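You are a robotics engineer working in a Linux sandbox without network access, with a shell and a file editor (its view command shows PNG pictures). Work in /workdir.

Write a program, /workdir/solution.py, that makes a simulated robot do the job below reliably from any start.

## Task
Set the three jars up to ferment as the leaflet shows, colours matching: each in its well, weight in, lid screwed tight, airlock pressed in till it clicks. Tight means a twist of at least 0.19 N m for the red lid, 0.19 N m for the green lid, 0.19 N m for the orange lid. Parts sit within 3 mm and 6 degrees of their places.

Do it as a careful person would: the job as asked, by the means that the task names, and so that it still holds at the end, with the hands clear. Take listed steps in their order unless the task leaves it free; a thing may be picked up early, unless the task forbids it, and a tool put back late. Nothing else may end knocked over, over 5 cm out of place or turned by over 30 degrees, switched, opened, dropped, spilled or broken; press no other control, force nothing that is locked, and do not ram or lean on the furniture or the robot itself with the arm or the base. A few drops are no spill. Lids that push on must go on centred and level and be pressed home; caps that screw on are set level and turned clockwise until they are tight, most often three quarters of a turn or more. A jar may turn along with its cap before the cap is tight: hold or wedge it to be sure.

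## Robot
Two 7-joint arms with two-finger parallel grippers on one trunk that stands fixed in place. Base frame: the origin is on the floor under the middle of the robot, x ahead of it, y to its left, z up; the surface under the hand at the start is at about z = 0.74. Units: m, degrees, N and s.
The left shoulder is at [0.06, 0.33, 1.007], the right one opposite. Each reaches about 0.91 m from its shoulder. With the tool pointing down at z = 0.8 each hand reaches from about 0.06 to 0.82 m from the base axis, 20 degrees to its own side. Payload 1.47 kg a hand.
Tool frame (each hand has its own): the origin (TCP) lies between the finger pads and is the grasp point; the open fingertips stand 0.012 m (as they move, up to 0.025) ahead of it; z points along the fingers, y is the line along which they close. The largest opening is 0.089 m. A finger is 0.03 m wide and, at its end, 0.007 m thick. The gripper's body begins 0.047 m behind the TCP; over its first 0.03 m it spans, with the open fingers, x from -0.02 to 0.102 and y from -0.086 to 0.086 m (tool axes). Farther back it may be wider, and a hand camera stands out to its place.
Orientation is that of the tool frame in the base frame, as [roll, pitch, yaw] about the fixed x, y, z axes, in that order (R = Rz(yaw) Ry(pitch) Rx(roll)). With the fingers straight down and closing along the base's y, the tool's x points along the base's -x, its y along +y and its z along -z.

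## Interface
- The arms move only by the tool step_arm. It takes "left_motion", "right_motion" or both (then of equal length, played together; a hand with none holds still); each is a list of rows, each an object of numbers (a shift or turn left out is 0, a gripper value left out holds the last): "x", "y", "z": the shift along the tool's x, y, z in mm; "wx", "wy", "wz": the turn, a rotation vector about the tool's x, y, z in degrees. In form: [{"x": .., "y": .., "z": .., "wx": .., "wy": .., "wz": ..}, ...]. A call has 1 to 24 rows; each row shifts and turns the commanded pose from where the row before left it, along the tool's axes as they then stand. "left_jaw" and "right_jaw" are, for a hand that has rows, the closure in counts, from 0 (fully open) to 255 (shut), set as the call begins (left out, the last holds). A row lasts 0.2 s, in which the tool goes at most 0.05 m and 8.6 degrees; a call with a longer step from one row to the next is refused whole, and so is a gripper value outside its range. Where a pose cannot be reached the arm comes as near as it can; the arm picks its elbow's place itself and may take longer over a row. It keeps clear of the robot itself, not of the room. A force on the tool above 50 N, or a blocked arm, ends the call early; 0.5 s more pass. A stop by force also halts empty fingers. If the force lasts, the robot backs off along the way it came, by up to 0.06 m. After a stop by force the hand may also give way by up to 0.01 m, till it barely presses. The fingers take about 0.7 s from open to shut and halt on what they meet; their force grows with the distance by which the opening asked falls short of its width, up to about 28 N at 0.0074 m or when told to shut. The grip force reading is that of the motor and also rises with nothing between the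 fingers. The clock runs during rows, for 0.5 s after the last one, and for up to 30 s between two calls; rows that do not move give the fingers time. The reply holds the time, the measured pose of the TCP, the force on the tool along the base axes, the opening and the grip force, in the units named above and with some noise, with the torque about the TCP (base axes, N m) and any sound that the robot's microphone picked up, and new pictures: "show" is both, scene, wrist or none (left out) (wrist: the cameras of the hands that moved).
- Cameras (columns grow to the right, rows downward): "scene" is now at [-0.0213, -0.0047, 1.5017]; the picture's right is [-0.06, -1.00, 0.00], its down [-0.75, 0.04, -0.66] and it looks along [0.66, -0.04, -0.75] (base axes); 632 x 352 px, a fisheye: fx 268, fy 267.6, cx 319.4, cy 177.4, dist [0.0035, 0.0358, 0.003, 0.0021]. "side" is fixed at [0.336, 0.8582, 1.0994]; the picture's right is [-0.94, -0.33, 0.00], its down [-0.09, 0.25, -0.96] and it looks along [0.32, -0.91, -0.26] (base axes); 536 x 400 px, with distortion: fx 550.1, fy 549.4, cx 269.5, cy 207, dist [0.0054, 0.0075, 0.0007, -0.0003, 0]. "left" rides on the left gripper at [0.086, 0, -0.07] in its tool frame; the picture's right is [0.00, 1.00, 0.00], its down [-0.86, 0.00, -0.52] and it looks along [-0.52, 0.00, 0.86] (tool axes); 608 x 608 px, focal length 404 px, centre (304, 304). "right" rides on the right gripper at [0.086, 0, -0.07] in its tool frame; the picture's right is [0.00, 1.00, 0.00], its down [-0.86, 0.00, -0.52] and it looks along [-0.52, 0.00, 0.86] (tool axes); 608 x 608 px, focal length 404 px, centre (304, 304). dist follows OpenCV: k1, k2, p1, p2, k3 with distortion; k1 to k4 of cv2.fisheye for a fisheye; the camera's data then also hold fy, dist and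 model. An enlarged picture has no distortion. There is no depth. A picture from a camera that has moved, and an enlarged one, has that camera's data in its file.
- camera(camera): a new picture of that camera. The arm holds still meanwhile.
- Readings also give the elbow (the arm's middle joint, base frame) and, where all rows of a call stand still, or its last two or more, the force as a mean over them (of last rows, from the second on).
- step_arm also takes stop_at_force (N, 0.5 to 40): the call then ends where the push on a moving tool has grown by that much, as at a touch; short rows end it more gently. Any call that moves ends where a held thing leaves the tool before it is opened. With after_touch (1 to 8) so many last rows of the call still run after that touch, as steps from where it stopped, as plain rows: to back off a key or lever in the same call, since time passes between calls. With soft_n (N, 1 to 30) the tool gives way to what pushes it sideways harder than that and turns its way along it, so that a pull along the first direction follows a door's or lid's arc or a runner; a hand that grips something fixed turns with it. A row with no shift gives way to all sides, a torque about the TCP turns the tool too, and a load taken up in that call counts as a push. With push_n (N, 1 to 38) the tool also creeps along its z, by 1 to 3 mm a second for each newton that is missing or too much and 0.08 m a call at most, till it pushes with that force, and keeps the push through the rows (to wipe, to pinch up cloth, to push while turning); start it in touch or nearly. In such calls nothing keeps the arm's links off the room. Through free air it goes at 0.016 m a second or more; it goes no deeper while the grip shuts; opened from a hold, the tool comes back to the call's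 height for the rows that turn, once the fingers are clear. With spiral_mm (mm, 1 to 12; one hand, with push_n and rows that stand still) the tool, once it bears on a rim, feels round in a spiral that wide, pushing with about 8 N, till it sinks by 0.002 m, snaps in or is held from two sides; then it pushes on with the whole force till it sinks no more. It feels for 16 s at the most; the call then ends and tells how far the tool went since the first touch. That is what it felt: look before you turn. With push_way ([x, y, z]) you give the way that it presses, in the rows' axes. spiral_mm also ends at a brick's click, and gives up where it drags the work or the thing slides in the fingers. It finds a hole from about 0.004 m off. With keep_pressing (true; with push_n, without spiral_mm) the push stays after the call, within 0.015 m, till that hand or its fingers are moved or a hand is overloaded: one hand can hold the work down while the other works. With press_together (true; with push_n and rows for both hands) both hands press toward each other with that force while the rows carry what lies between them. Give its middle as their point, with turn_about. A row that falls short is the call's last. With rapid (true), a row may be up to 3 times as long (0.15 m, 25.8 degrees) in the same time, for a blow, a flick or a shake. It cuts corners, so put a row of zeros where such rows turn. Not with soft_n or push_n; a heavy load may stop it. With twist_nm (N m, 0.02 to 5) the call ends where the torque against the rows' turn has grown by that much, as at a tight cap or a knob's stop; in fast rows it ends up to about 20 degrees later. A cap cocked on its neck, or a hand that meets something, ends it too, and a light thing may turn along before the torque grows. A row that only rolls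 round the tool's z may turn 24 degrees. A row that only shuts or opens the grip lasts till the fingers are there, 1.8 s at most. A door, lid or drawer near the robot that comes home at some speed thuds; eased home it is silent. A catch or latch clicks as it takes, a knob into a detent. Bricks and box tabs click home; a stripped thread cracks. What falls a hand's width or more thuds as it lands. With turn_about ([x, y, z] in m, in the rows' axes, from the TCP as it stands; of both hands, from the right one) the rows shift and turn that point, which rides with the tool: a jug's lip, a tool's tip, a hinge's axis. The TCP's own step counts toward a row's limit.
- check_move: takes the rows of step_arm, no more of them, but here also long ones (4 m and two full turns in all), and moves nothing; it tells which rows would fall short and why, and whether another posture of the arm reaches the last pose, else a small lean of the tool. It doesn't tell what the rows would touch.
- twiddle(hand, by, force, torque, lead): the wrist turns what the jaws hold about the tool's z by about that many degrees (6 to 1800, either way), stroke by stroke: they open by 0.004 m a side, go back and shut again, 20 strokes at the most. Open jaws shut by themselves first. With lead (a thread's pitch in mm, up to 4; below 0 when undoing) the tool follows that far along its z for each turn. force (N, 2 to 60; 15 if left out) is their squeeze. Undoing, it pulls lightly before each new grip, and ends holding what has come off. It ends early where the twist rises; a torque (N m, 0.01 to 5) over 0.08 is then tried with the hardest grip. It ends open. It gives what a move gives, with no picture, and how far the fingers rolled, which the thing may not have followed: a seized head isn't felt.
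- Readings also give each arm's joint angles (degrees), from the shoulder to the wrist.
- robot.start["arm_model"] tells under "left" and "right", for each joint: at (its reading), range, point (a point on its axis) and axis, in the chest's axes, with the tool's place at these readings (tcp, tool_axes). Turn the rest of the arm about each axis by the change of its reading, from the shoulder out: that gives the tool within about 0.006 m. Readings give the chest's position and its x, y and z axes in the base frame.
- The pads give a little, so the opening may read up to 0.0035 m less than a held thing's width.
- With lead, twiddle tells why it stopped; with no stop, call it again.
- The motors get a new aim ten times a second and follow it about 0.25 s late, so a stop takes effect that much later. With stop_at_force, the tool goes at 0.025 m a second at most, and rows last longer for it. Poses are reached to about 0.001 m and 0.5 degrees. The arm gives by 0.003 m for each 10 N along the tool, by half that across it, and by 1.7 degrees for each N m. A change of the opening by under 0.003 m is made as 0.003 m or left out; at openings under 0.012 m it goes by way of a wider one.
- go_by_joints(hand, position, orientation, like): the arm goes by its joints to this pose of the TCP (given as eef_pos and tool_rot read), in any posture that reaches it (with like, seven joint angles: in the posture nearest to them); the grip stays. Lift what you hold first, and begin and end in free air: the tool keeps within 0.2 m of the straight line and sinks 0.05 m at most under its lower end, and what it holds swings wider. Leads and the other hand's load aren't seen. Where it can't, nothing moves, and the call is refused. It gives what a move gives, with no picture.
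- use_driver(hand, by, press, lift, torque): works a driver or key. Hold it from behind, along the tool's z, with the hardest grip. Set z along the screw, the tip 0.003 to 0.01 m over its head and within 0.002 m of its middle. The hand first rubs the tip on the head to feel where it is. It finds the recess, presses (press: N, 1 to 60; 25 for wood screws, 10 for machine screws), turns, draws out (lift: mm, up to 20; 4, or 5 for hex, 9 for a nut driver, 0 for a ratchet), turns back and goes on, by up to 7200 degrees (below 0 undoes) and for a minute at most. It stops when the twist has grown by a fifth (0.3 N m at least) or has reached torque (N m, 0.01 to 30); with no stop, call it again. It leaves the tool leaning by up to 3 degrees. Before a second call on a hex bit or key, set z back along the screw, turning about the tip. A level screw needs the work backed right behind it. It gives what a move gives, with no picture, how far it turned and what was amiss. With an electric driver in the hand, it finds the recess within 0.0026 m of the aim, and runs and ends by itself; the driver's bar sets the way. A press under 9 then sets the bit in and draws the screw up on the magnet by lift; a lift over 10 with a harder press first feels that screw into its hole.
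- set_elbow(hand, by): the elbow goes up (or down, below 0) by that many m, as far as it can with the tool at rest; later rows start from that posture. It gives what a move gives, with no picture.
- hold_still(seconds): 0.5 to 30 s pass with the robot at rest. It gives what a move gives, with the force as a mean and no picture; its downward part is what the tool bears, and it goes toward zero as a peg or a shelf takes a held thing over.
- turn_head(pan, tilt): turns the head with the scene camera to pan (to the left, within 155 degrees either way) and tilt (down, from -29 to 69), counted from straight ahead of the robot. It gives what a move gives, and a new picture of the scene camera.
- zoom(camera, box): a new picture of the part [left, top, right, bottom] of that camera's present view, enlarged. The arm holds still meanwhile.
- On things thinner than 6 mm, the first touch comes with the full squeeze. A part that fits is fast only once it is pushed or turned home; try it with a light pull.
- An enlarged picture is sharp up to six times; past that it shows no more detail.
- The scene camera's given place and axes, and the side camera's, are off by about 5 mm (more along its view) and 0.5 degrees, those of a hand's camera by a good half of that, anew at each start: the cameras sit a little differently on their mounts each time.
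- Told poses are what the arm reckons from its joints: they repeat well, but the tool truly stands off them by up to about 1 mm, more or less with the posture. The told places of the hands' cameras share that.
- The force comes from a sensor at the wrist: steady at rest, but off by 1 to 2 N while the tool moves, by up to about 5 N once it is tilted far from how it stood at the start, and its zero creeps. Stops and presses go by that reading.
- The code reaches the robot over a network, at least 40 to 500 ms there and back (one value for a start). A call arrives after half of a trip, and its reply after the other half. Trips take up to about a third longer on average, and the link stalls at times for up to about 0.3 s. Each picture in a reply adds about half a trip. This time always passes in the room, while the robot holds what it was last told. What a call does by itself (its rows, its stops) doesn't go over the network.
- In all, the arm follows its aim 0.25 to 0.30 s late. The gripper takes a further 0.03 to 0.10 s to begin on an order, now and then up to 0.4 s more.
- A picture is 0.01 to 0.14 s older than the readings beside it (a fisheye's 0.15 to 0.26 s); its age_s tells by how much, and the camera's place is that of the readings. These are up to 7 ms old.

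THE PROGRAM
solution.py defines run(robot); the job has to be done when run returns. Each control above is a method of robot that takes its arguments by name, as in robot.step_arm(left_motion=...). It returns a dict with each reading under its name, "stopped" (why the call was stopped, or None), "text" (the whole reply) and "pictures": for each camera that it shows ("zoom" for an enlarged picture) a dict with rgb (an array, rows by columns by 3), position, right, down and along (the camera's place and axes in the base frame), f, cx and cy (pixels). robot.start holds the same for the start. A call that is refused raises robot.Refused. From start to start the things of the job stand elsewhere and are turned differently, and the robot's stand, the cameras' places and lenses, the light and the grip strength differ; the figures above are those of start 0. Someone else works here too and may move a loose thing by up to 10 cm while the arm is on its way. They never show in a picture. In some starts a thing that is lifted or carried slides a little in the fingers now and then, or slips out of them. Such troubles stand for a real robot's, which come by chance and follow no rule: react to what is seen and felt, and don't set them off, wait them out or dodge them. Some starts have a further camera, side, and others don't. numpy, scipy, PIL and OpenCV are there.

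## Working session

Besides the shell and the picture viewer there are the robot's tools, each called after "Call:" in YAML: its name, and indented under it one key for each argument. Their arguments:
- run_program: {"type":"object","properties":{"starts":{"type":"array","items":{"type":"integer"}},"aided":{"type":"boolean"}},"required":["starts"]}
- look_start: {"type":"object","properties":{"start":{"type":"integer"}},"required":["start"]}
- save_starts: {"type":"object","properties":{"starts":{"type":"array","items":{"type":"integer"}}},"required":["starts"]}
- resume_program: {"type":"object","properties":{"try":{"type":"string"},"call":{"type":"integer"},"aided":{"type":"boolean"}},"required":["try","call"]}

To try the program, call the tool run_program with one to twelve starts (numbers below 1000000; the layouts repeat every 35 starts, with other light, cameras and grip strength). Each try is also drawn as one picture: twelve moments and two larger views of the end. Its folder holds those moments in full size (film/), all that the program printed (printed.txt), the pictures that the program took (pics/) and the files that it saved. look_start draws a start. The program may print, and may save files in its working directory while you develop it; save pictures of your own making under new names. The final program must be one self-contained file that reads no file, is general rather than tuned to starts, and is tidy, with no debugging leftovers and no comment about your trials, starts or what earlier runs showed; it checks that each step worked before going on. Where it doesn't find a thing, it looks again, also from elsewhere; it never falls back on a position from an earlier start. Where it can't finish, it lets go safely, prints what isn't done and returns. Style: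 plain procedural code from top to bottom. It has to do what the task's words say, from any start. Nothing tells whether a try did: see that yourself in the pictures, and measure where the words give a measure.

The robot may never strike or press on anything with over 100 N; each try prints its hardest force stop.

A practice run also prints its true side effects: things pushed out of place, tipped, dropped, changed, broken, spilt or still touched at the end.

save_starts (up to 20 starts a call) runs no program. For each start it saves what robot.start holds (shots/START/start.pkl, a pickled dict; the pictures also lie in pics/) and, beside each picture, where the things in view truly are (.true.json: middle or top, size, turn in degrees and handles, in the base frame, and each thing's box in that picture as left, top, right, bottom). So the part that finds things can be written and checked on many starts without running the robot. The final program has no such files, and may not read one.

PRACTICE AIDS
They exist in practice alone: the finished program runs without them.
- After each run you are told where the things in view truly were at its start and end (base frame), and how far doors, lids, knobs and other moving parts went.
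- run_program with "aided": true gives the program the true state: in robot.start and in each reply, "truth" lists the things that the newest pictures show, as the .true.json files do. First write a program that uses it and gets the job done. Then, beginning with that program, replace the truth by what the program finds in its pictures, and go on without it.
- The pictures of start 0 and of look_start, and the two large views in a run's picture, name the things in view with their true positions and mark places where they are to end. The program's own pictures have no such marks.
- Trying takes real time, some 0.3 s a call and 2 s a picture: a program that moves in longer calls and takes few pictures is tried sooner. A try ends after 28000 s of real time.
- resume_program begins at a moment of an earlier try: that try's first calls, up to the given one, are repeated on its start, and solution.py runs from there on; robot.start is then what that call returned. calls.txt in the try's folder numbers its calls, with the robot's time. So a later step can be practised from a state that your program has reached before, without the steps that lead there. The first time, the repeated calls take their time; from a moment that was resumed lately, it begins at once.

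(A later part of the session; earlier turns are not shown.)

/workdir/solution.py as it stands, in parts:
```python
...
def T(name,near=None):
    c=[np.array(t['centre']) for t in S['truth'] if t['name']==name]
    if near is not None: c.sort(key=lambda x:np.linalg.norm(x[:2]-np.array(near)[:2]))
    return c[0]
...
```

```bash
cd /workdir; cat > dev/p1_motion.py <<'E'
"""Sets three jars up to ferment: jars into their wells, then weights, lids and airlocks."""
import math

import cv2
import numpy as np
from scipy.optimize import least_squares
from scipy.spatial.transform import Rotation

COLOURS = ("red", "green", "orange")
UP = np.array([0.0, 0.0, 1.0])
TCP = np.zeros(3)

# The robot. A hand's attitude is its heading (where its camera side points) and its lean from
# straight down toward that heading, so the fingers always close along a level line.
SIDE = {"left": 1.0, "right": -1.0}
SHOULDER = {"left": np.array([0.06, 0.33, 1.007]), "right": np.array([0.06, -0.33, 1.007])}
FULL_GAP = 0.089

# Heights above the table and sizes of the parts, in m.
TABLE = 0.74
BOARD_TOP, WELL_FLOOR, WELL_PITCH = 0.028, 0.008, 0.105
JAR_HEIGHT, JAR_RADIUS, VEG_TOP = 0.108, 0.0315, 0.070
WEIGHT_HEIGHT, KNOB_WIDTH = 0.022, 0.014
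LID_SKIRT, LID_HEIGHT, LID_RADIUS = 0.016, 0.020, 0.030
AIRLOCK_HEIGHT, AIRLOCK_FOOT = 0.083, 0.012
RIM = TABLE + WELL_FLOOR + JAR_HEIGHT

state = {}


class Trouble(Exception):
    """A step did not go as it should."""


def at(point, z):
    return np.array([point[0], point[1], z], float)


def apart(a, b):
    return math.hypot(a[0] - b[0], a[1] - b[1])


def way(degrees):
    return np.array([math.cos(math.radians(degrees)), math.sin(math.radians(degrees)), 0.0])


def wrap(degrees):
    return (degrees + 180.0) % 360.0 - 180.0


# ---------------------------------------------------------------------------------------- moving

def call(name, **given):
    reply = getattr(state["robot"], name)(**given)
    if "left_eef_pos" in reply:
        state["reading"] = reply
    return reply


def reading(hand, name):
    return np.array(state["reading"][f"{hand}_{name}"], float)


def measured(hand):
    return reading(hand, "eef_pos"), Rotation.from_euler("xyz", reading(hand, "tool_rot"), degrees=True).as_matrix()


def attitude(heading, lean):
    return Rotation.from_euler("xyz", [180.0, -lean, heading], degrees=True).as_matrix()


def bearing(hand, point):
    """The heading that points from the shoulder to the point."""
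    return math.degrees(math.atan2(point[1] - SHOULDER[hand][1], point[0] - SHOULDER[hand][0]))


def in_reach(hand, tcp, heading, lean, limit=0.630):
    """Whether the wrist stays this near the shoulder."""
    z = attitude(heading, lean)[:, 2]
    to_shoulder = SHOULDER[hand] - (tcp - 0.247 * z)
    along = to_shoulder @ z
    return math.hypot(along, np.linalg.norm(to_shoulder - along * z) - 0.076) <= limit


def least_lean(hand, tcp, off_heading=0.0, limit=0.630):
    for lean in range(60):
        if in_reach(hand, tcp, bearing(hand, tcp) + off_heading, lean, limit):
            return float(lean)
    raise Trouble("it is out of reach")


def fingertip(gap):
    """The middle between the fingertips in the tool frame: they advance as they close."""
    return np.array([0.0, 0.0, math.sqrt(0.055 ** 2 - (0.0355 - (FULL_GAP - gap) / 2) ** 2) - 0.030])


def place_of(hand, point=TCP):
    """Where a point of the tool frame is commanded to be."""
    aim = state[hand]
    return aim["position"] + aim["axes"] @ point


def follow_reading(hand, share):
    """Draws the record of the commanded pose toward the measured one."""
    aim = state[hand]
    position, axes = measured(hand)
    shift = position - aim["position"]
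    turn = Rotation.from_matrix(axes @ aim["axes"].T).as_rotvec()
    aim["position"] = aim["position"] + shift * (1.0 if np.linalg.norm(shift) > 0.0016 else share)
    turn = turn * (1.0 if np.linalg.norm(turn) > 0.012 else share)
    aim["axes"] = Rotation.from_rotvec(turn).as_matrix() @ aim["axes"]


def move(hand, goal, heading=None, lean=None, point=TCP, step=0.04, turn=7.0, gap=None, free=True, **options):
    """Takes a point of the tool frame straight to the goal. A free move has to arrive; any other may be stopped."""
    aim = state[hand]
    start, heading0, lean0 = place_of(hand, point), aim["heading"], aim["lean"]
    heading = heading0 if heading is None else heading
    lean = lean0 if lean is None else lean
    swing = math.hypot(heading - heading0, lean - lean0)
    length = np.linalg.norm(goal - start) + math.radians(swing) * np.linalg.norm(point)
    count = max(1, math.ceil(length / step), math.ceil(swing / turn))
    if gap is not None:
        options[f"{hand}_jaw"] = int(round(255 * (1 - gap / FULL_GAP)))

    def pose_at(share):
        h, l = heading0 + share * (heading - heading0), lean0 + share * (lean - lean0)
        axes = attitude(h, l)
        return {"position": start + share * (goal - start) - axes @ point, "axes": axes, "heading": h, "lean": l}

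    for first in range(0, count, 24):
        last, rows = min(first + 24, count), []
        for k in range(first, last):
            pose = pose_at((k + 1) / count)
            shift = aim["axes"].T @ (pose["position"] - aim["position"]) * 1000
            roll = Rotation.from_matrix(aim["axes"].T @ pose["axes"]).as_rotvec(degrees=True)
            rows.append(dict(zip(("x", "y", "z", "wx", "wy", "wz"), map(float, [*shift, *roll]))))
            aim = pose
        reply = call("step_arm", **{f"{hand}_motion": rows}, **options)
        position, axes = measured(hand)

        def miss(pose):
            off = Rotation.from_matrix(axes @ pose["axes"].T).magnitude()
            return np.linalg.norm(position - pose["position"]) + 0.1 * off

        short = miss(aim) > 0.008
        if reply["stopped"] or (short and free):
            aim = min((pose_at(s) for s in np.linspace(first / count, last / count, 200)), key=miss)
        state[hand] = aim
        if free or miss(aim) > 0.008:
            follow_reading(hand, 0.2)
        if free and (reply["stopped"] or short):
            raise Trouble(f"the {hand} arm did not get through: {reply['stopped'] or 'out of reach'}")
        if reply["stopped"]:
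            break
    return reply


def lower(hand, z, point, force, step=0.005, **options):
    """Lowers a point of the tool to a height, or until it meets something; gives the height reached."""
    move(hand, at(place_of(hand, point), z), point=point, step=step, free=False, stop_at_force=force, **options)
    return place_of(hand, point)[2]


def lift(hand, z, point=TCP, step=0.03, **options):
    return move(hand, at(place_of(hand, point), z), point=point, step=step, **options)


def set_gap(hand, gap, **options):
    """Sets the fingers and gives the opening that they reach."""
    jaw = {f"{hand}_motion": [{"z": 0.0}] * 3, f"{hand}_jaw": int(round(255 * (1 - gap / FULL_GAP)))}
    call("step_arm", **jaw, **options)
    return float(reading(hand, "finger_gap"))


def swing_to(hand, position, heading, lean):
    """Goes by the joints into the plain elbow-up posture."""
    like = [-SIDE[hand] * bearing(hand, position), 0.0, 0.0, 110.0, 0.0, 70.0, 0.0]
    reply = call("go_by_joints", hand=hand, position=[float(v) for v in position],
                 orientation=[180.0, -float(lean), float(heading)], like=like)
    state[hand] = {"position": np.array(position, float), "axes": attitude(heading, lean), "heading": heading, "lean": lean}
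    follow_reading(hand, 0.0)
    if reply["stopped"]:
        raise Trouble(f"the {hand} arm did not get through: {reply['stopped']}")


def travel(hand, goal, heading, lean, height, point=TCP, **options):
    """Up to a clear height, across, and down to the goal."""
    if place_of(hand, point)[2] < height - 0.003:
        lift(hand, height, point)
    move(hand, at(goal, max(height, goal[2])), heading, lean, point, **options)
    if goal[2] < height - 0.003:
        move(hand, goal, point=point)


def parking(hand):
    return np.array([0.42, 0.60 * SIDE[hand], 1.0])


def park(hand):
    if np.linalg.norm(place_of(hand) - parking(hand)) > 0.02:
        travel(hand, parking(hand), bearing(hand, parking(hand)), 0.0, min(place_of(hand)[2] + 0.04, 0.97), step=0.045)
E
cat > dev/logger.py <<'E'


# ---- development only
import pickle, os
np.set_printoptions(precision=4,suppress=True,linewidth=200)
LOGF=open('log.txt','w'); PICS=[]
def log(*a): print(*a,file=LOGF,flush=True)
class Proxy:
    def __init__(s,r): s.r=r; s.start=r.start; s.Refused=r.Refused; s.n=0; s.truth=r.start.get('truth')
    def __getattr__(s,name):
        def f(**kw):
            s.n+=1
            try: r=getattr(s.r,name)(**kw)
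            except Exception as e: log(s.n,name,'REFUSED',e); raise
            if r.get('truth'): s.truth=r['truth']
            h=kw.get('hand') or ('left' if 'left_motion' in kw else 'right' if 'right_motion' in kw else None)
            ex=[l[:260].replace("the commanded pose now lies on the row's line, as far along as the tool got",'') for l in r['text'].split('\n') if not l.startswith(('left_','right_','chest','head','t:','stops so far')) and 'joints allow' not in l and 'times; it has' not in l]
            j=lambda v:' '.join(map(str,v))
            if h and h+'_eef_pos' in r: log(s.n,r['t'],h[0],j(r[h+'_eef_pos']),'|',j(r[h+'_tool_rot']),'F',j(r[h+'_contact_force']),'T',j(r[h+'_wrist_torque']),'g',r[h+'_finger_gap'],'q',j(int(x) for x in r[h+'_joint angles']),*ex)
            else: log(s.n,name,*ex)
            return r
        return f
def true(name,near=None):
    c=[t for t in state['robot'].truth if t['name']==name]
    if near is not None: c.sort(key=lambda t:apart(t['centre'],near))
    return c[0]
def logtruth(*names):
    for t in state['robot'].truth:
        if any(n in t['name'] for n in names): log('   TRUE',t['name'],t['centre'],t['yaw'],t['tilt'],t['foot_top_z'])
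E
cat > dev/e6.py <<'E'
JN={'red':'beet jar','green':'bean jar','orange':'carrot jar'}
def snap(h,tag):
    r=call('camera',camera=h); PICS.append(dict(tag=tag,hand=h,pic=r['pictures'][h],truth=r['truth'],n=state['robot'].n)); log('SNAP',len(PICS)-1,tag)
def head(tag,box):
    r=call('zoom',camera='scene',box=box); PICS.append(dict(tag=tag,hand='scene',pic=r['pictures']['zoom'],truth=r['truth'],n=state['robot'].n)); log('SNAP',len(PICS)-1,tag)
def C(name,near=None): return np.array(true(name,near)['centre'])
def well(c):
    b=true('jar board'); return np.array(b['centre'])+way(b['yaw'])*WELL_PITCH*(COLOURS.index(c)-1)
def work():
    for h in ('right','left'): swing_to(h,parking(h),bearing(h,parking(h)),0.0)
    call('turn_head',pan=0,tilt=48)
    head('head',[180,40,460,320]); head('headL',[170,90,350,270]); head('headR',[290,90,470,270])
    ALL=state['robot'].truth
    for h in ('right','left'):
        c=at(well('green'),0.97)+[-0.075,0.03*SIDE[h],0]; a=bearing(h,c)
        move(h,c+[0.0,0.12*SIDE[h],0],a,15); snap(h,'spin')
        for sp in (-120,0,120):
            move(h,c,a+sp,0,turn=8.4); snap(h,'spin')
        move(h,c,a,0,turn=8.4)
        if h=='right': park(h)
    h='left'
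    for c in ('orange','green','red'):
        j=C(JN[c]); w=well(c); t=max(15,least_lean(h,at(j,0.90)),least_lean(h,at(w,0.94)))
        travel(h,at(j,0.895),bearing(h,j),t,0.92,gap=FULL_GAP); snap(h,'jar '+c)
        j=C(JN[c]); move(h,at(j,0.895)); lower(h,0.83,TCP,6,step=0.01); snap(h,'jar low '+c)
        set_gap(h,0); travel(h,at(w,0.865),bearing(h,w),t,0.95,step=0.03); snap(h,'jar held '+c)
        lower(h,0.83,TCP,4); set_gap(h,FULL_GAP); lift(h,0.91); snap(h,'jar set '+c); logtruth('jar')
    ws=sorted([np.array(t['centre']) for t in ALL if 'weight' in t['name']],key=lambda p:-p[1])
    tip=fingertip(KNOB_WIDTH)
    for c,w in zip(('red','orange','green'),ws):
        h='left' if c=='red' else 'right'
        if c=='orange': park('left')
        j=C(JN[c]); t=least_lean(h,at(j,0.905),limit=0.638)
        if not in_reach(h,at(w,0.80),bearing(h,w),t,0.64): log('skip weight'); continue
        travel(h,at(w,0.80),bearing(h,w),t,0.87,tip,gap=0.04); snap(h,'weight')
        w=C('glass weight',w); move(h,at(w,0.775),point=tip); lower(h,0.7565,tip,5); snap(h,'weight low')
        set_gap(h,0); a=bearing(h,j)
        travel(h,at(j,0.885)-0.04*way(a),a,t,0.885,tip); snap(h,'weight held '+c)
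        move(h,at(j,0.878),point=tip); snap(h,'weight over '+c)
        lower(h,0.832,tip,3); set_gap(h,0.019); lift(h,0.88,tip,step=0.015); snap(h,'weight set '+c); logtruth('weight',JN[c])
    park('left'); h='right'; tip=fingertip(0.06)
    for c in ('orange','green','red'):
        s=C(c+' lid'); j=C(JN[c]); t=least_lean(h,at(j,0.90),45,limit=0.638); pt=tip-attitude(0,t).T@UP*(0.003+0.015*math.sin(math.radians(t)))
        travel(h,at(s,0.79),bearing(h,s),t,0.88,pt,gap=FULL_GAP); snap(h,'lid '+c)
        s=C(c+' lid'); move(h,at(s,0.77),point=pt); lower(h,0.74,pt,6); snap(h,'lid low '+c); set_gap(h,0)
        a=bearing(h,j)
        travel(h,at(j,0.885)-0.04*way(a),a,t,0.885,pt); snap(h,'lid held '+c)
        j=C(JN[c]); move(h,at(j,0.863),a+45,point=pt); snap(h,'lid over '+c)
        lower(h,0.845,pt,3,step=0.002); snap(h,'lid on '+c); logtruth('weight',JN[c],c+' lid')
        down=(attitude(0,t).T@-UP).tolist()
        for k in range(9):
            for i in range(3):
                r=move(h,place_of(h,pt),state[h]['heading']-30,point=pt,turn=5,free=False,push_n=6 if k<1 else 15,push_way=down,twist_nm=0.2)
                state[h]['position'][2]=reading(h,'eef_pos')[2]
                if r['stopped']: break
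            snap(h,'lid turn '+c); logtruth(JN[c],c+' lid')
            if r['stopped']: break
            set_gap(h,0.074); state[h]['position'][2]=reading(h,'eef_pos')[2]; move(h,place_of(h,pt),a+45,point=pt,turn=8.4); set_gap(h,0)
        for push in (15,15,15,20,20,25,25,30):
            move(h,place_of(h,pt),state[h]['heading']-3,point=pt,turn=1,free=False,push_n=push,push_way=down); state[h]['position'][2]=reading(h,'eef_pos')[2]
        set_gap(h,FULL_GAP); lift(h,0.92); snap(h,'lid set '+c); logtruth('weight',JN[c],c+' lid')
    head('labels',[270,125,370,205])
    for c in ('red','green','orange'):
        s=C(c+' airlock'); j=C(JN[c]); t=max(20,least_lean(h,at(j,0.96)))
        travel(h,at(s,0.89),bearing(h,s),t,0.97,gap=0.055); snap(h,'airlock '+c)
        s=C(c+' airlock'); move(h,at(s,0.87)); lower(h,0.825,TCP,5,step=0.01); snap(h,'airlock low '+c); set_gap(h,0)
        lift(h,0.86,step=0.008); a=bearing(h,j)
        travel(h,at(j,0.955)-0.03*way(a),a,t,0.955); snap(h,'airlock held '+c)
        j=C(c+' lid'); move(h,at(j,0.945)); snap(h,'airlock over '+c)
        for f in (3,8,8,8,8):
            lower(h,0.90,TCP,f,step=0.002)
            if 'click' in state['reading']['text']: break
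        snap(h,'airlock in '+c); set_gap(h,0.055); lift(h,0.98); snap(h,'airlock set '+c); logtruth('weight',JN[c],c+' ')
    park(h); head('end',[270,115,370,205]); logtruth('')
def run(robot):
    state['robot']=Proxy(robot); state['reading']=robot.start
    try: work()
    finally: pickle.dump(PICS,open('pics.pkl','wb'))
E
cat dev/p1_motion.py dev/logger.py dev/e6.py > solution.py; python3 -c "
import solution as s; print(s.attitude(30,20))"
```

```text
[[ 0.8138  0.5     0.2962]
 [ 0.4698 -0.866   0.171 ]
 [ 0.342   0.     -0.9397]]
```

Call:
run_program:
  starts: [0,3,6,9]
  aided: true

```text
start 0: the program crashed; ended at 240 s after 133 calls; force stops 0; side effects: none; picture: runs/009_start0/film.png
truly, at the start (base frame, m): jar board middle [0.707, -0.058, 0.754], turned -89.0 degrees; beet jar middle [0.832, 0.262, 0.794], turned -63.0 degrees; glass weight middle [0.442, 0.254, 0.751], turned -113.0 degrees; bean jar middle [0.73, 0.337, 0.794], turned -79.0 degrees; glass weight middle [0.607, 0.23, 0.751], turned -97.0 degrees; carrot jar middle [0.687, 0.216, 0.794], turned -112.0 degrees; glass weight middle [0.607, 0.058, 0.751], turned -79.0 degrees; red lid middle [0.565, -0.458, 0.75], turned -86.0 degrees; red airlock middle [0.758, -0.377, 0.793], turned -107.0 degrees; green lid middle [0.577, -0.336, 0.75], turned -72.0 degrees; green airlock middle [0.737, -0.443, 0.793], turned -107.0 degrees; orange lid middle [0.564, -0.219, 0.75], turned -87.0 degrees; orange airlock middle [0.779, -0.31, 0.793], turned -107.0 degrees; airlock stand middle [0.758, -0.377, 0.754], turned -107.0 degrees
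truly, at the end (base frame, m): jar board middle [0.707, -0.058, 0.754], turned -89.0 degrees; beet jar middle [0.705, 0.047, 0.802], turned -75.0 degrees; glass weight middle [0.704, 0.048, 0.829], turned -123.0 degrees; bean jar middle [0.708, -0.058, 0.802], turned -105.0 degrees; glass weight middle [0.607, 0.23, 0.751], turned -97.0 degrees; carrot jar middle [0.71, -0.162, 0.802], turned -144.0 degrees; glass weight middle [0.708, -0.057, 0.829], turned -87.0 degrees; red lid middle [0.565, -0.458, 0.75], turned -86.0 degrees; red airlock middle [0.758, -0.377, 0.793], turned -107.0 degrees; green lid middle [0.577, -0.336, 0.75], turned -72.0 degrees; green airlock middle [0.737, -0.443, 0.793], turned -107.0 degrees; orange lid middle [0.71, -0.162, 0.857], turned 139.0 degrees; orange airlock middle [0.779, -0.31, 0.793], turned -107.0 degrees; airlock stand middle [0.758, -0.377, 0.754], turned -107.0 degrees; leaflet middle [0.98, -0.336, 0.873], turned -91.0 degrees
Traceback (most recent call last):
  File "solution.py", line 308, in run
    try: work()
         ~~~~^^
  File "solution.py", line 289, in work
    set_gap(h,0.074); state[h]['position'][2]=reading(h,'eef_pos')[2]; move(h,place_of(h,pt),a+45,point=pt,turn=8.4); set_gap(h,0)
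                                                                       ~~~~^^^^^^^^^^^^^^^^^^^^^^^^^^^^^^^^^^^^^^^^^
  File "solution.py", line 153, in move
    raise Trouble(f"the {hand} arm did not get through: {reply['stopped'] or 'out of reach'}")
<run_path>.Trouble: the right arm did not get through: out of reach

start 3: the program crashed; ended at 175 s after 108 calls; force stops 1, the hardest at 50 N; side effects: pj weight0 is still touched; pj jar2 is still touched; picture: runs/009_start3/film.png
truly, at the start (base frame, m): jar board middle [0.685, -0.05, 0.754], turned -90.0 degrees; beet jar middle [0.839, 0.249, 0.794], turned -100.0 degrees; glass weight middle [0.497, 0.166, 0.751], turned -97.0 degrees; bean jar middle [0.655, 0.425, 0.794], turned -93.0 degrees; glass weight middle [0.599, 0.244, 0.751], turned -102.0 degrees; carrot jar middle [0.835, 0.058, 0.794], turned -104.0 degrees; glass weight middle [0.496, 0.029, 0.751], turned -118.0 degrees; red lid middle [0.448, -0.416, 0.75], turned -94.0 degrees; red airlock middle [0.734, -0.34, 0.793], turned -96.0 degrees; green lid middle [0.617, -0.342, 0.75], turned -114.0 degrees; green airlock middle [0.726, -0.409, 0.793], turned -96.0 degrees; orange lid middle [0.505, -0.211, 0.75], turned -100.0 degrees; orange airlock middle [0.741, -0.27, 0.793], turned -96.0 degrees; airlock stand middle [0.734, -0.34, 0.754], turned -96.0 degrees
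truly, at the end (base frame, m): jar board middle [0.685, -0.05, 0.754], turned -90.0 degrees; beet jar middle [0.686, 0.055, 0.802], turned -122.0 degrees; glass weight middle [0.496, 0.03, 0.843], turned -105.0 degrees; bean jar middle [0.686, -0.051, 0.802], turned -133.0 degrees; glass weight middle [0.685, 0.057, 0.829], turned -121.0 degrees; carrot jar middle [0.496, 0.031, 0.816], turned -98.0 degrees; glass weight middle [0.496, 0.029, 0.751], turned -118.0 degrees; red lid middle [0.448, -0.416, 0.75], turned -94.0 degrees; red airlock middle [0.734, -0.34, 0.793], turned -96.0 degrees; green lid middle [0.617, -0.342, 0.75], turned -114.0 degrees; green airlock middle [0.726, -0.409, 0.793], turned -96.0 degrees; orange lid middle [0.505, -0.211, 0.75], turned -100.0 degrees; orange airlock middle [0.741, -0.27, 0.793], turned -96.0 degrees
Traceback (most recent call last):
  File "solution.py", line 308, in run
    try: work()
         ~~~~^^
  File "solution.py", line 266, in work
    travel(h,at(w,0.80),bearing(h,w),t,0.87,tip,gap=0.04); snap(h,'weight')
    ~~~~~~^^^^^^^^^^^^^^^^^^^^^^^^^^^^^^^^^^^^^^^^^^^^^^^
  File "solution.py", line 193, in travel
    move(hand, goal, point=point)
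    ~~~~^^^^^^^^^^^^^^^^^^^^^^^^^
  File "solution.py", line 153, in move
    raise Trouble(f"the {hand} arm did not get through: {reply['stopped'] or 'out of reach'}")
<run_path>.Trouble: the right arm did not get through: stopped in row 2 (right hand): the force on the tool passed its limit at 50 N (the readings are from after the stop); the commanded pose is now the measured one

start 6: the program crashed; ended at 224 s after 149 calls; force stops 0; side effects: none; picture: runs/009_start6/film.png
truly, at the start (base frame, m): jar board middle [0.723, -0.047, 0.754], turned -84.0 degrees; beet jar middle [0.816, 0.284, 0.794], turned -49.0 degrees; glass weight middle [0.589, 0.301, 0.751], turned -93.0 degrees; bean jar middle [0.721, 0.389, 0.794], turned -86.0 degrees; glass weight middle [0.492, 0.143, 0.751], turned -96.0 degrees; carrot jar middle [0.662, 0.231, 0.794], turned -96.0 degrees; glass weight middle [0.552, 0.073, 0.751], turned -125.0 degrees; red lid middle [0.445, -0.32, 0.75], turned -122.0 degrees; red airlock middle [0.707, -0.345, 0.793], turned -86.0 degrees; green lid middle [0.601, -0.372, 0.75], turned -77.0 degrees; green airlock middle [0.712, -0.415, 0.793], turned -86.0 degrees; orange lid middle [0.505, -0.135, 0.75], turned -122.0 degrees; orange airlock middle [0.701, -0.276, 0.793], turned -86.0 degrees
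truly, at the end (base frame, m): jar board middle [0.723, -0.047, 0.754], turned -84.0 degrees; beet jar middle [0.712, 0.057, 0.802], turned -74.0 degrees; glass weight middle [0.713, 0.057, 0.829], turned -115.0 degrees; bean jar middle [0.722, -0.047, 0.802], turned -120.0 degrees; glass weight middle [0.734, -0.151, 0.829], turned -129.0 degrees; carrot jar middle [0.734, -0.151, 0.802], turned -122.0 degrees; glass weight middle [0.721, -0.048, 0.829], turned -141.0 degrees; red lid middle [0.445, -0.32, 0.75], turned -122.0 degrees; red airlock middle [0.707, -0.345, 0.793], turned -86.0 degrees; green lid middle [0.601, -0.372, 0.75], turned -77.0 degrees; green airlock middle [0.712, -0.415, 0.793], turned -86.0 degrees; orange lid middle [0.734, -0.151, 0.857], turned 94.0 degrees; orange airlock middle [0.701, -0.276, 0.793], turned -86.0 degrees; airlock stand middle [0.707, -0.345, 0.754], turned -86.0 degrees; leaflet middle [1.003, -0.258, 0.873], turned -92.0 degrees
Traceback (most recent call last):
  File "solution.py", line 308, in run
    try: work()
         ~~~~^^
  File "solution.py", line 289, in work
    set_gap(h,0.074); state[h]['position'][2]=reading(h,'eef_pos')[2]; move(h,place_of(h,pt),a+45,point=pt,turn=8.4); set_gap(h,0)
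                                                                       ~~~~^^^^^^^^^^^^^^^^^^^^^^^^^^^^^^^^^^^^^^^^^
  File "solution.py", line 153, in move
    raise Trouble(f"the {hand} arm did not get through: {reply['stopped'] or 'out of reach'}")
<run_path>.Trouble: the right arm did not get through: out of reach

start 9: the program crashed; ended at 228 s after 133 calls; force stops 0; side effects: none; picture: runs/009_start9/film.png
truly, at the start (base frame, m): jar board middle [0.726, -0.051, 0.754], turned -91.0 degrees; beet jar middle [0.804, 0.31, 0.794], turned -80.0 degrees; glass weight middle [0.525, 0.325, 0.751], turned -93.0 degrees; bean jar middle [0.646, 0.392, 0.794], turned -123.0 degrees; glass weight middle [0.562, 0.233, 0.751], turned -91.0 degrees; carrot jar middle [0.751, 0.215, 0.794], turned -96.0 degrees; glass weight middle [0.488, 0.037, 0.751], turned -85.0 degrees; red lid middle [0.439, -0.377, 0.75], turned -111.0 degrees; red airlock middle [0.738, -0.363, 0.793], turned -89.0 degrees; green lid middle [0.616, -0.345, 0.75], turned -101.0 degrees; green airlock middle [0.74, -0.433, 0.793], turned -89.0 degrees; orange lid middle [0.537, -0.226, 0.75], turned -87.0 degrees; orange airlock middle [0.736, -0.293, 0.793], turned -89.0 degrees
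truly, at the end (base frame, m): jar board middle [0.726, -0.051, 0.754], turned -91.0 degrees; beet jar middle [0.728, 0.054, 0.802], turned -100.0 degrees; glass weight middle [0.728, 0.054, 0.829], turned -114.0 degrees; bean jar middle [0.725, -0.05, 0.802], turned -158.0 degrees; glass weight middle [0.562, 0.233, 0.751], turned -91.0 degrees; carrot jar middle [0.725, -0.156, 0.802], turned -125.0 degrees; glass weight middle [0.724, -0.05, 0.829], turned -102.0 degrees; red lid middle [0.439, -0.377, 0.75], turned -111.0 degrees; red airlock middle [0.738, -0.363, 0.793], turned -89.0 degrees; green lid middle [0.616, -0.345, 0.75], turned -101.0 degrees; green airlock middle [0.74, -0.433, 0.793], turned -89.0 degrees; orange lid middle [0.725, -0.156, 0.857], turned 141.0 degrees; orange airlock middle [0.736, -0.293, 0.793], turned -89.0 degrees; leaflet middle [0.952, -0.174, 0.873], turned -93.0 degrees; airlock stand middle [0.738, -0.363, 0.754], turned -89.0 degrees
Traceback (most recent call last):
  File "solution.py", line 308, in run
    try: work()
         ~~~~^^
  File "solution.py", line 289, in work
    set_gap(h,0.074); state[h]['position'][2]=reading(h,'eef_pos')[2]; move(h,place_of(h,pt),a+45,point=pt,turn=8.4); set_gap(h,0)
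                                                                       ~~~~^^^^^^^^^^^^^^^^^^^^^^^^^^^^^^^^^^^^^^^^^
  File "solution.py", line 153, in move
    raise Trouble(f"the {hand} arm did not get through: {reply['stopped'] or 'out of reach'}")
<run_path>.Trouble: the right arm did not get through: out of reach
```

```bash
cd /workdir; ls; ls dev; cat dev/p1_motion.py; cat dev/logger.py
```

```text
dev
log.txt
pics
runs
shots
solution.py
start0
base.py
colors.py
e1.py
e2.py
e3.py
e4.py
e5.py
e6.py
kin.py
lay.py
logger.py
m.png
mont.py
p1_motion.py
pic.py
stats.py
"""Sets three jars up to ferment: jars into their wells, then weights, lids and airlocks."""
import math

import cv2
import numpy as np
from scipy.optimize import least_squares
from scipy.spatial.transform import Rotation

COLOURS = ("red", "green", "orange")
UP = np.array([0.0, 0.0, 1.0])
TCP = np.zeros(3)

# The robot. A hand's attitude is its heading (where its camera side points) and its lean from
# straight down toward that heading, so the fingers always close along a level line.
SIDE = {"left": 1.0, "right": -1.0}
SHOULDER = {"left": np.array([0.06, 0.33, 1.007]), "right": np.array([0.06, -0.33, 1.007])}
FULL_GAP = 0.089

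# Heights above the table and sizes of the parts, in m.
TABLE = 0.74
BOARD_TOP, WELL_FLOOR, WELL_PITCH = 0.028, 0.008, 0.105
JAR_HEIGHT, JAR_RADIUS, VEG_TOP = 0.108, 0.0315, 0.070
WEIGHT_HEIGHT, KNOB_WIDTH = 0.022, 0.014
LID_SKIRT, LID_HEIGHT, LID_RADIUS = 0.016, 0.020, 0.030
AIRLOCK_HEIGHT, AIRLOCK_FOOT = 0.083, 0.012
RIM = TABLE + WELL_FLOOR + JAR_HEIGHT

state = {}


class Trouble(Exception):
    """A step did not go as it should."""


def at(point, z):
    return np.array([point[0], point[1], z], float)


def apart(a, b):
    return math.hypot(a[0] - b[0], a[1] - b[1])


def way(degrees):
    return np.array([math.cos(math.radians(degrees)), math.sin(math.radians(degrees)), 0.0])


def wrap(degrees):
    return (degrees + 180.0) % 360.0 - 180.0


# ---------------------------------------------------------------------------------------- moving

def call(name, **given):
    reply = getattr(state["robot"], name)(**given)
    if "left_eef_pos" in reply:
        state["reading"] = reply
    return reply


def reading(hand, name):
    return np.array(state["reading"][f"{hand}_{name}"], float)


def measured(hand):
    return reading(hand, "eef_pos"), Rotation.from_euler("xyz", reading(hand, "tool_rot"), degrees=True).as_matrix()


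def attitude(heading, lean):
    return Rotation.from_euler("xyz", [180.0, -lean, heading], degrees=True).as_matrix()


def bearing(hand, point):
    """The heading that points from the shoulder to the point."""
    return math.degrees(math.atan2(point[1] - SHOULDER[hand][1], point[0] - SHOULDER[hand][0]))


def in_reach(hand, tcp, heading, lean, limit=0.630):
    """Whether the wrist stays this near the shoulder."""
    z = attitude(heading, lean)[:, 2]
    to_shoulder = SHOULDER[hand] - (tcp - 0.247 * z)
    along = to_shoulder @ z
    return math.hypot(along, np.linalg.norm(to_shoulder - along * z) - 0.076) <= limit


def least_lean(hand, tcp, off_heading=0.0, limit=0.630):
    for lean in range(60):
        if in_reach(hand, tcp, bearing(hand, tcp) + off_heading, lean, limit):
            return float(lean)
    raise Trouble("it is out of reach")


def fingertip(gap):
    """The middle between the fingertips in the tool frame: they advance as they close."""
    return np.array([0.0, 0.0, math.sqrt(0.055 ** 2 - (0.0355 - (FULL_GAP - gap) / 2) ** 2) - 0.030])


def place_of(hand, point=TCP):
    """Where a point of the tool frame is commanded to be."""
    aim = state[hand]
    return aim["position"] + aim["axes"] @ point


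def follow_reading(hand, share):
    """Draws the record of the commanded pose toward the measured one."""
    aim = state[hand]
    position, axes = measured(hand)
    shift = position - aim["position"]
    turn = Rotation.from_matrix(axes @ aim["axes"].T).as_rotvec()
    aim["position"] = aim["position"] + shift * (1.0 if np.linalg.norm(shift) > 0.0016 else share)
    turn = turn * (1.0 if np.linalg.norm(turn) > 0.012 else share)
    aim["axes"] = Rotation.from_rotvec(turn).as_matrix() @ aim["axes"]


def move(hand, goal, heading=None, lean=None, point=TCP, step=0.04, turn=7.0, gap=None, free=True, **options):
    """Takes a point of the tool frame straight to the goal. A free move has to arrive; any other may be stopped."""
    aim = state[hand]
    start, heading0, lean0 = place_of(hand, point), aim["heading"], aim["lean"]
    heading = heading0 if heading is None else heading
    lean = lean0 if lean is None else lean
    swing = math.hypot(heading - heading0, lean - lean0)
    length = np.linalg.norm(goal - start) + math.radians(swing) * np.linalg.norm(point)
    count = max(1, math.ceil(length / step), math.ceil(swing / turn))
    if gap is not None:
        options[f"{hand}_jaw"] = int(round(255 * (1 - gap / FULL_GAP)))

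    def pose_at(share):
        h, l = heading0 + share * (heading - heading0), lean0 + share * (lean - lean0)
        axes = attitude(h, l)
        return {"position": start + share * (goal - start) - axes @ point, "axes": axes, "heading": h, "lean": l}

    for first in range(0, count, 24):
        last, rows = min(first + 24, count), []
        for k in range(first, last):
            pose = pose_at((k + 1) / count)
            shift = aim["axes"].T @ (pose["position"] - aim["position"]) * 1000
            roll = Rotation.from_matrix(aim["axes"].T @ pose["axes"]).as_rotvec(degrees=True)
            rows.append(dict(zip(("x", "y", "z", "wx", "wy", "wz"), map(float, [*shift, *roll]))))
            aim = pose
        reply = call("step_arm", **{f"{hand}_motion": rows}, **options)
        position, axes = measured(hand)

        def miss(pose):
            off = Rotation.from_matrix(axes @ pose["axes"].T).magnitude()
            return np.linalg.norm(position - pose["position"]) + 0.1 * off

        short = miss(aim) > 0.008
        if reply["stopped"] or (short and free):
            aim = min((pose_at(s) for s in np.linspace(first / count, last / count, 200)), key=miss)
        state[hand] = aim
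        if free or miss(aim) > 0.008:
            follow_reading(hand, 0.2)
        if free and (reply["stopped"] or short):
            raise Trouble(f"the {hand} arm did not get through: {reply['stopped'] or 'out of reach'}")
        if reply["stopped"]:
            break
    return reply


def lower(hand, z, point, force, step=0.005, **options):
    """Lowers a point of the tool to a height, or until it meets something; gives the height reached."""
    move(hand, at(place_of(hand, point), z), point=point, step=step, free=False, stop_at_force=force, **options)
    return place_of(hand, point)[2]


def lift(hand, z, point=TCP, step=0.03, **options):
    return move(hand, at(place_of(hand, point), z), point=point, step=step, **options)


def set_gap(hand, gap, **options):
    """Sets the fingers and gives the opening that they reach."""
    jaw = {f"{hand}_motion": [{"z": 0.0}] * 3, f"{hand}_jaw": int(round(255 * (1 - gap / FULL_GAP)))}
    call("step_arm", **jaw, **options)
    return float(reading(hand, "finger_gap"))


def swing_to(hand, position, heading, lean):
    """Goes by the joints into the plain elbow-up posture."""
    like = [-SIDE[hand] * bearing(hand, position), 0.0, 0.0, 110.0, 0.0, 70.0, 0.0]
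    reply = call("go_by_joints", hand=hand, position=[float(v) for v in position],
                 orientation=[180.0, -float(lean), float(heading)], like=like)
    state[hand] = {"position": np.array(position, float), "axes": attitude(heading, lean), "heading": heading, "lean": lean}
    follow_reading(hand, 0.0)
    if reply["stopped"]:
        raise Trouble(f"the {hand} arm did not get through: {reply['stopped']}")


def travel(hand, goal, heading, lean, height, point=TCP, **options):
    """Up to a clear height, across, and down to the goal."""
    if place_of(hand, point)[2] < height - 0.003:
        lift(hand, height, point)
    move(hand, at(goal, max(height, goal[2])), heading, lean, point, **options)
    if goal[2] < height - 0.003:
        move(hand, goal, point=point)


def parking(hand):
    return np.array([0.42, 0.60 * SIDE[hand], 1.0])


def park(hand):
    if np.linalg.norm(place_of(hand) - parking(hand)) > 0.02:
        travel(hand, parking(hand), bearing(hand, parking(hand)), 0.0, min(place_of(hand)[2] + 0.04, 0.97), step=0.045)


# ---- development only
import pickle, os
np.set_printoptions(precision=4,suppress=True,linewidth=200)
LOGF=open('log.txt','w'); PICS=[]
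def log(*a): print(*a,file=LOGF,flush=True)
class Proxy:
    def __init__(s,r): s.r=r; s.start=r.start; s.Refused=r.Refused; s.n=0; s.truth=r.start.get('truth')
    def __getattr__(s,name):
        def f(**kw):
            s.n+=1
            try: r=getattr(s.r,name)(**kw)
            except Exception as e: log(s.n,name,'REFUSED',e); raise
            if r.get('truth'): s.truth=r['truth']
            h=kw.get('hand') or ('left' if 'left_motion' in kw else 'right' if 'right_motion' in kw else None)
            ex=[l[:260].replace("the commanded pose now lies on the row's line, as far along as the tool got",'') for l in r['text'].split('\n') if not l.startswith(('left_','right_','chest','head','t:','stops so far')) and 'joints allow' not in l and 'times; it has' not in l]
            j=lambda v:' '.join(map(str,v))
            if h and h+'_eef_pos' in r: log(s.n,r['t'],h[0],j(r[h+'_eef_pos']),'|',j(r[h+'_tool_rot']),'F',j(r[h+'_contact_force']),'T',j(r[h+'_wrist_torque']),'g',r[h+'_finger_gap'],'q',j(int(x) for x in r[h+'_joint angles']),*ex)
            else: log(s.n,name,*ex)
            return r
        return f
def true(name,near=None):
    c=[t for t in state['robot'].truth if t['name']==name]
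    if near is not None: c.sort(key=lambda t:apart(t['centre'],near))
    return c[0]
def logtruth(*names):
    for t in state['robot'].truth:
        if any(n in t['name'] for n in names): log('   TRUE',t['name'],t['centre'],t['yaw'],t['tilt'],t['foot_top_z'])
```

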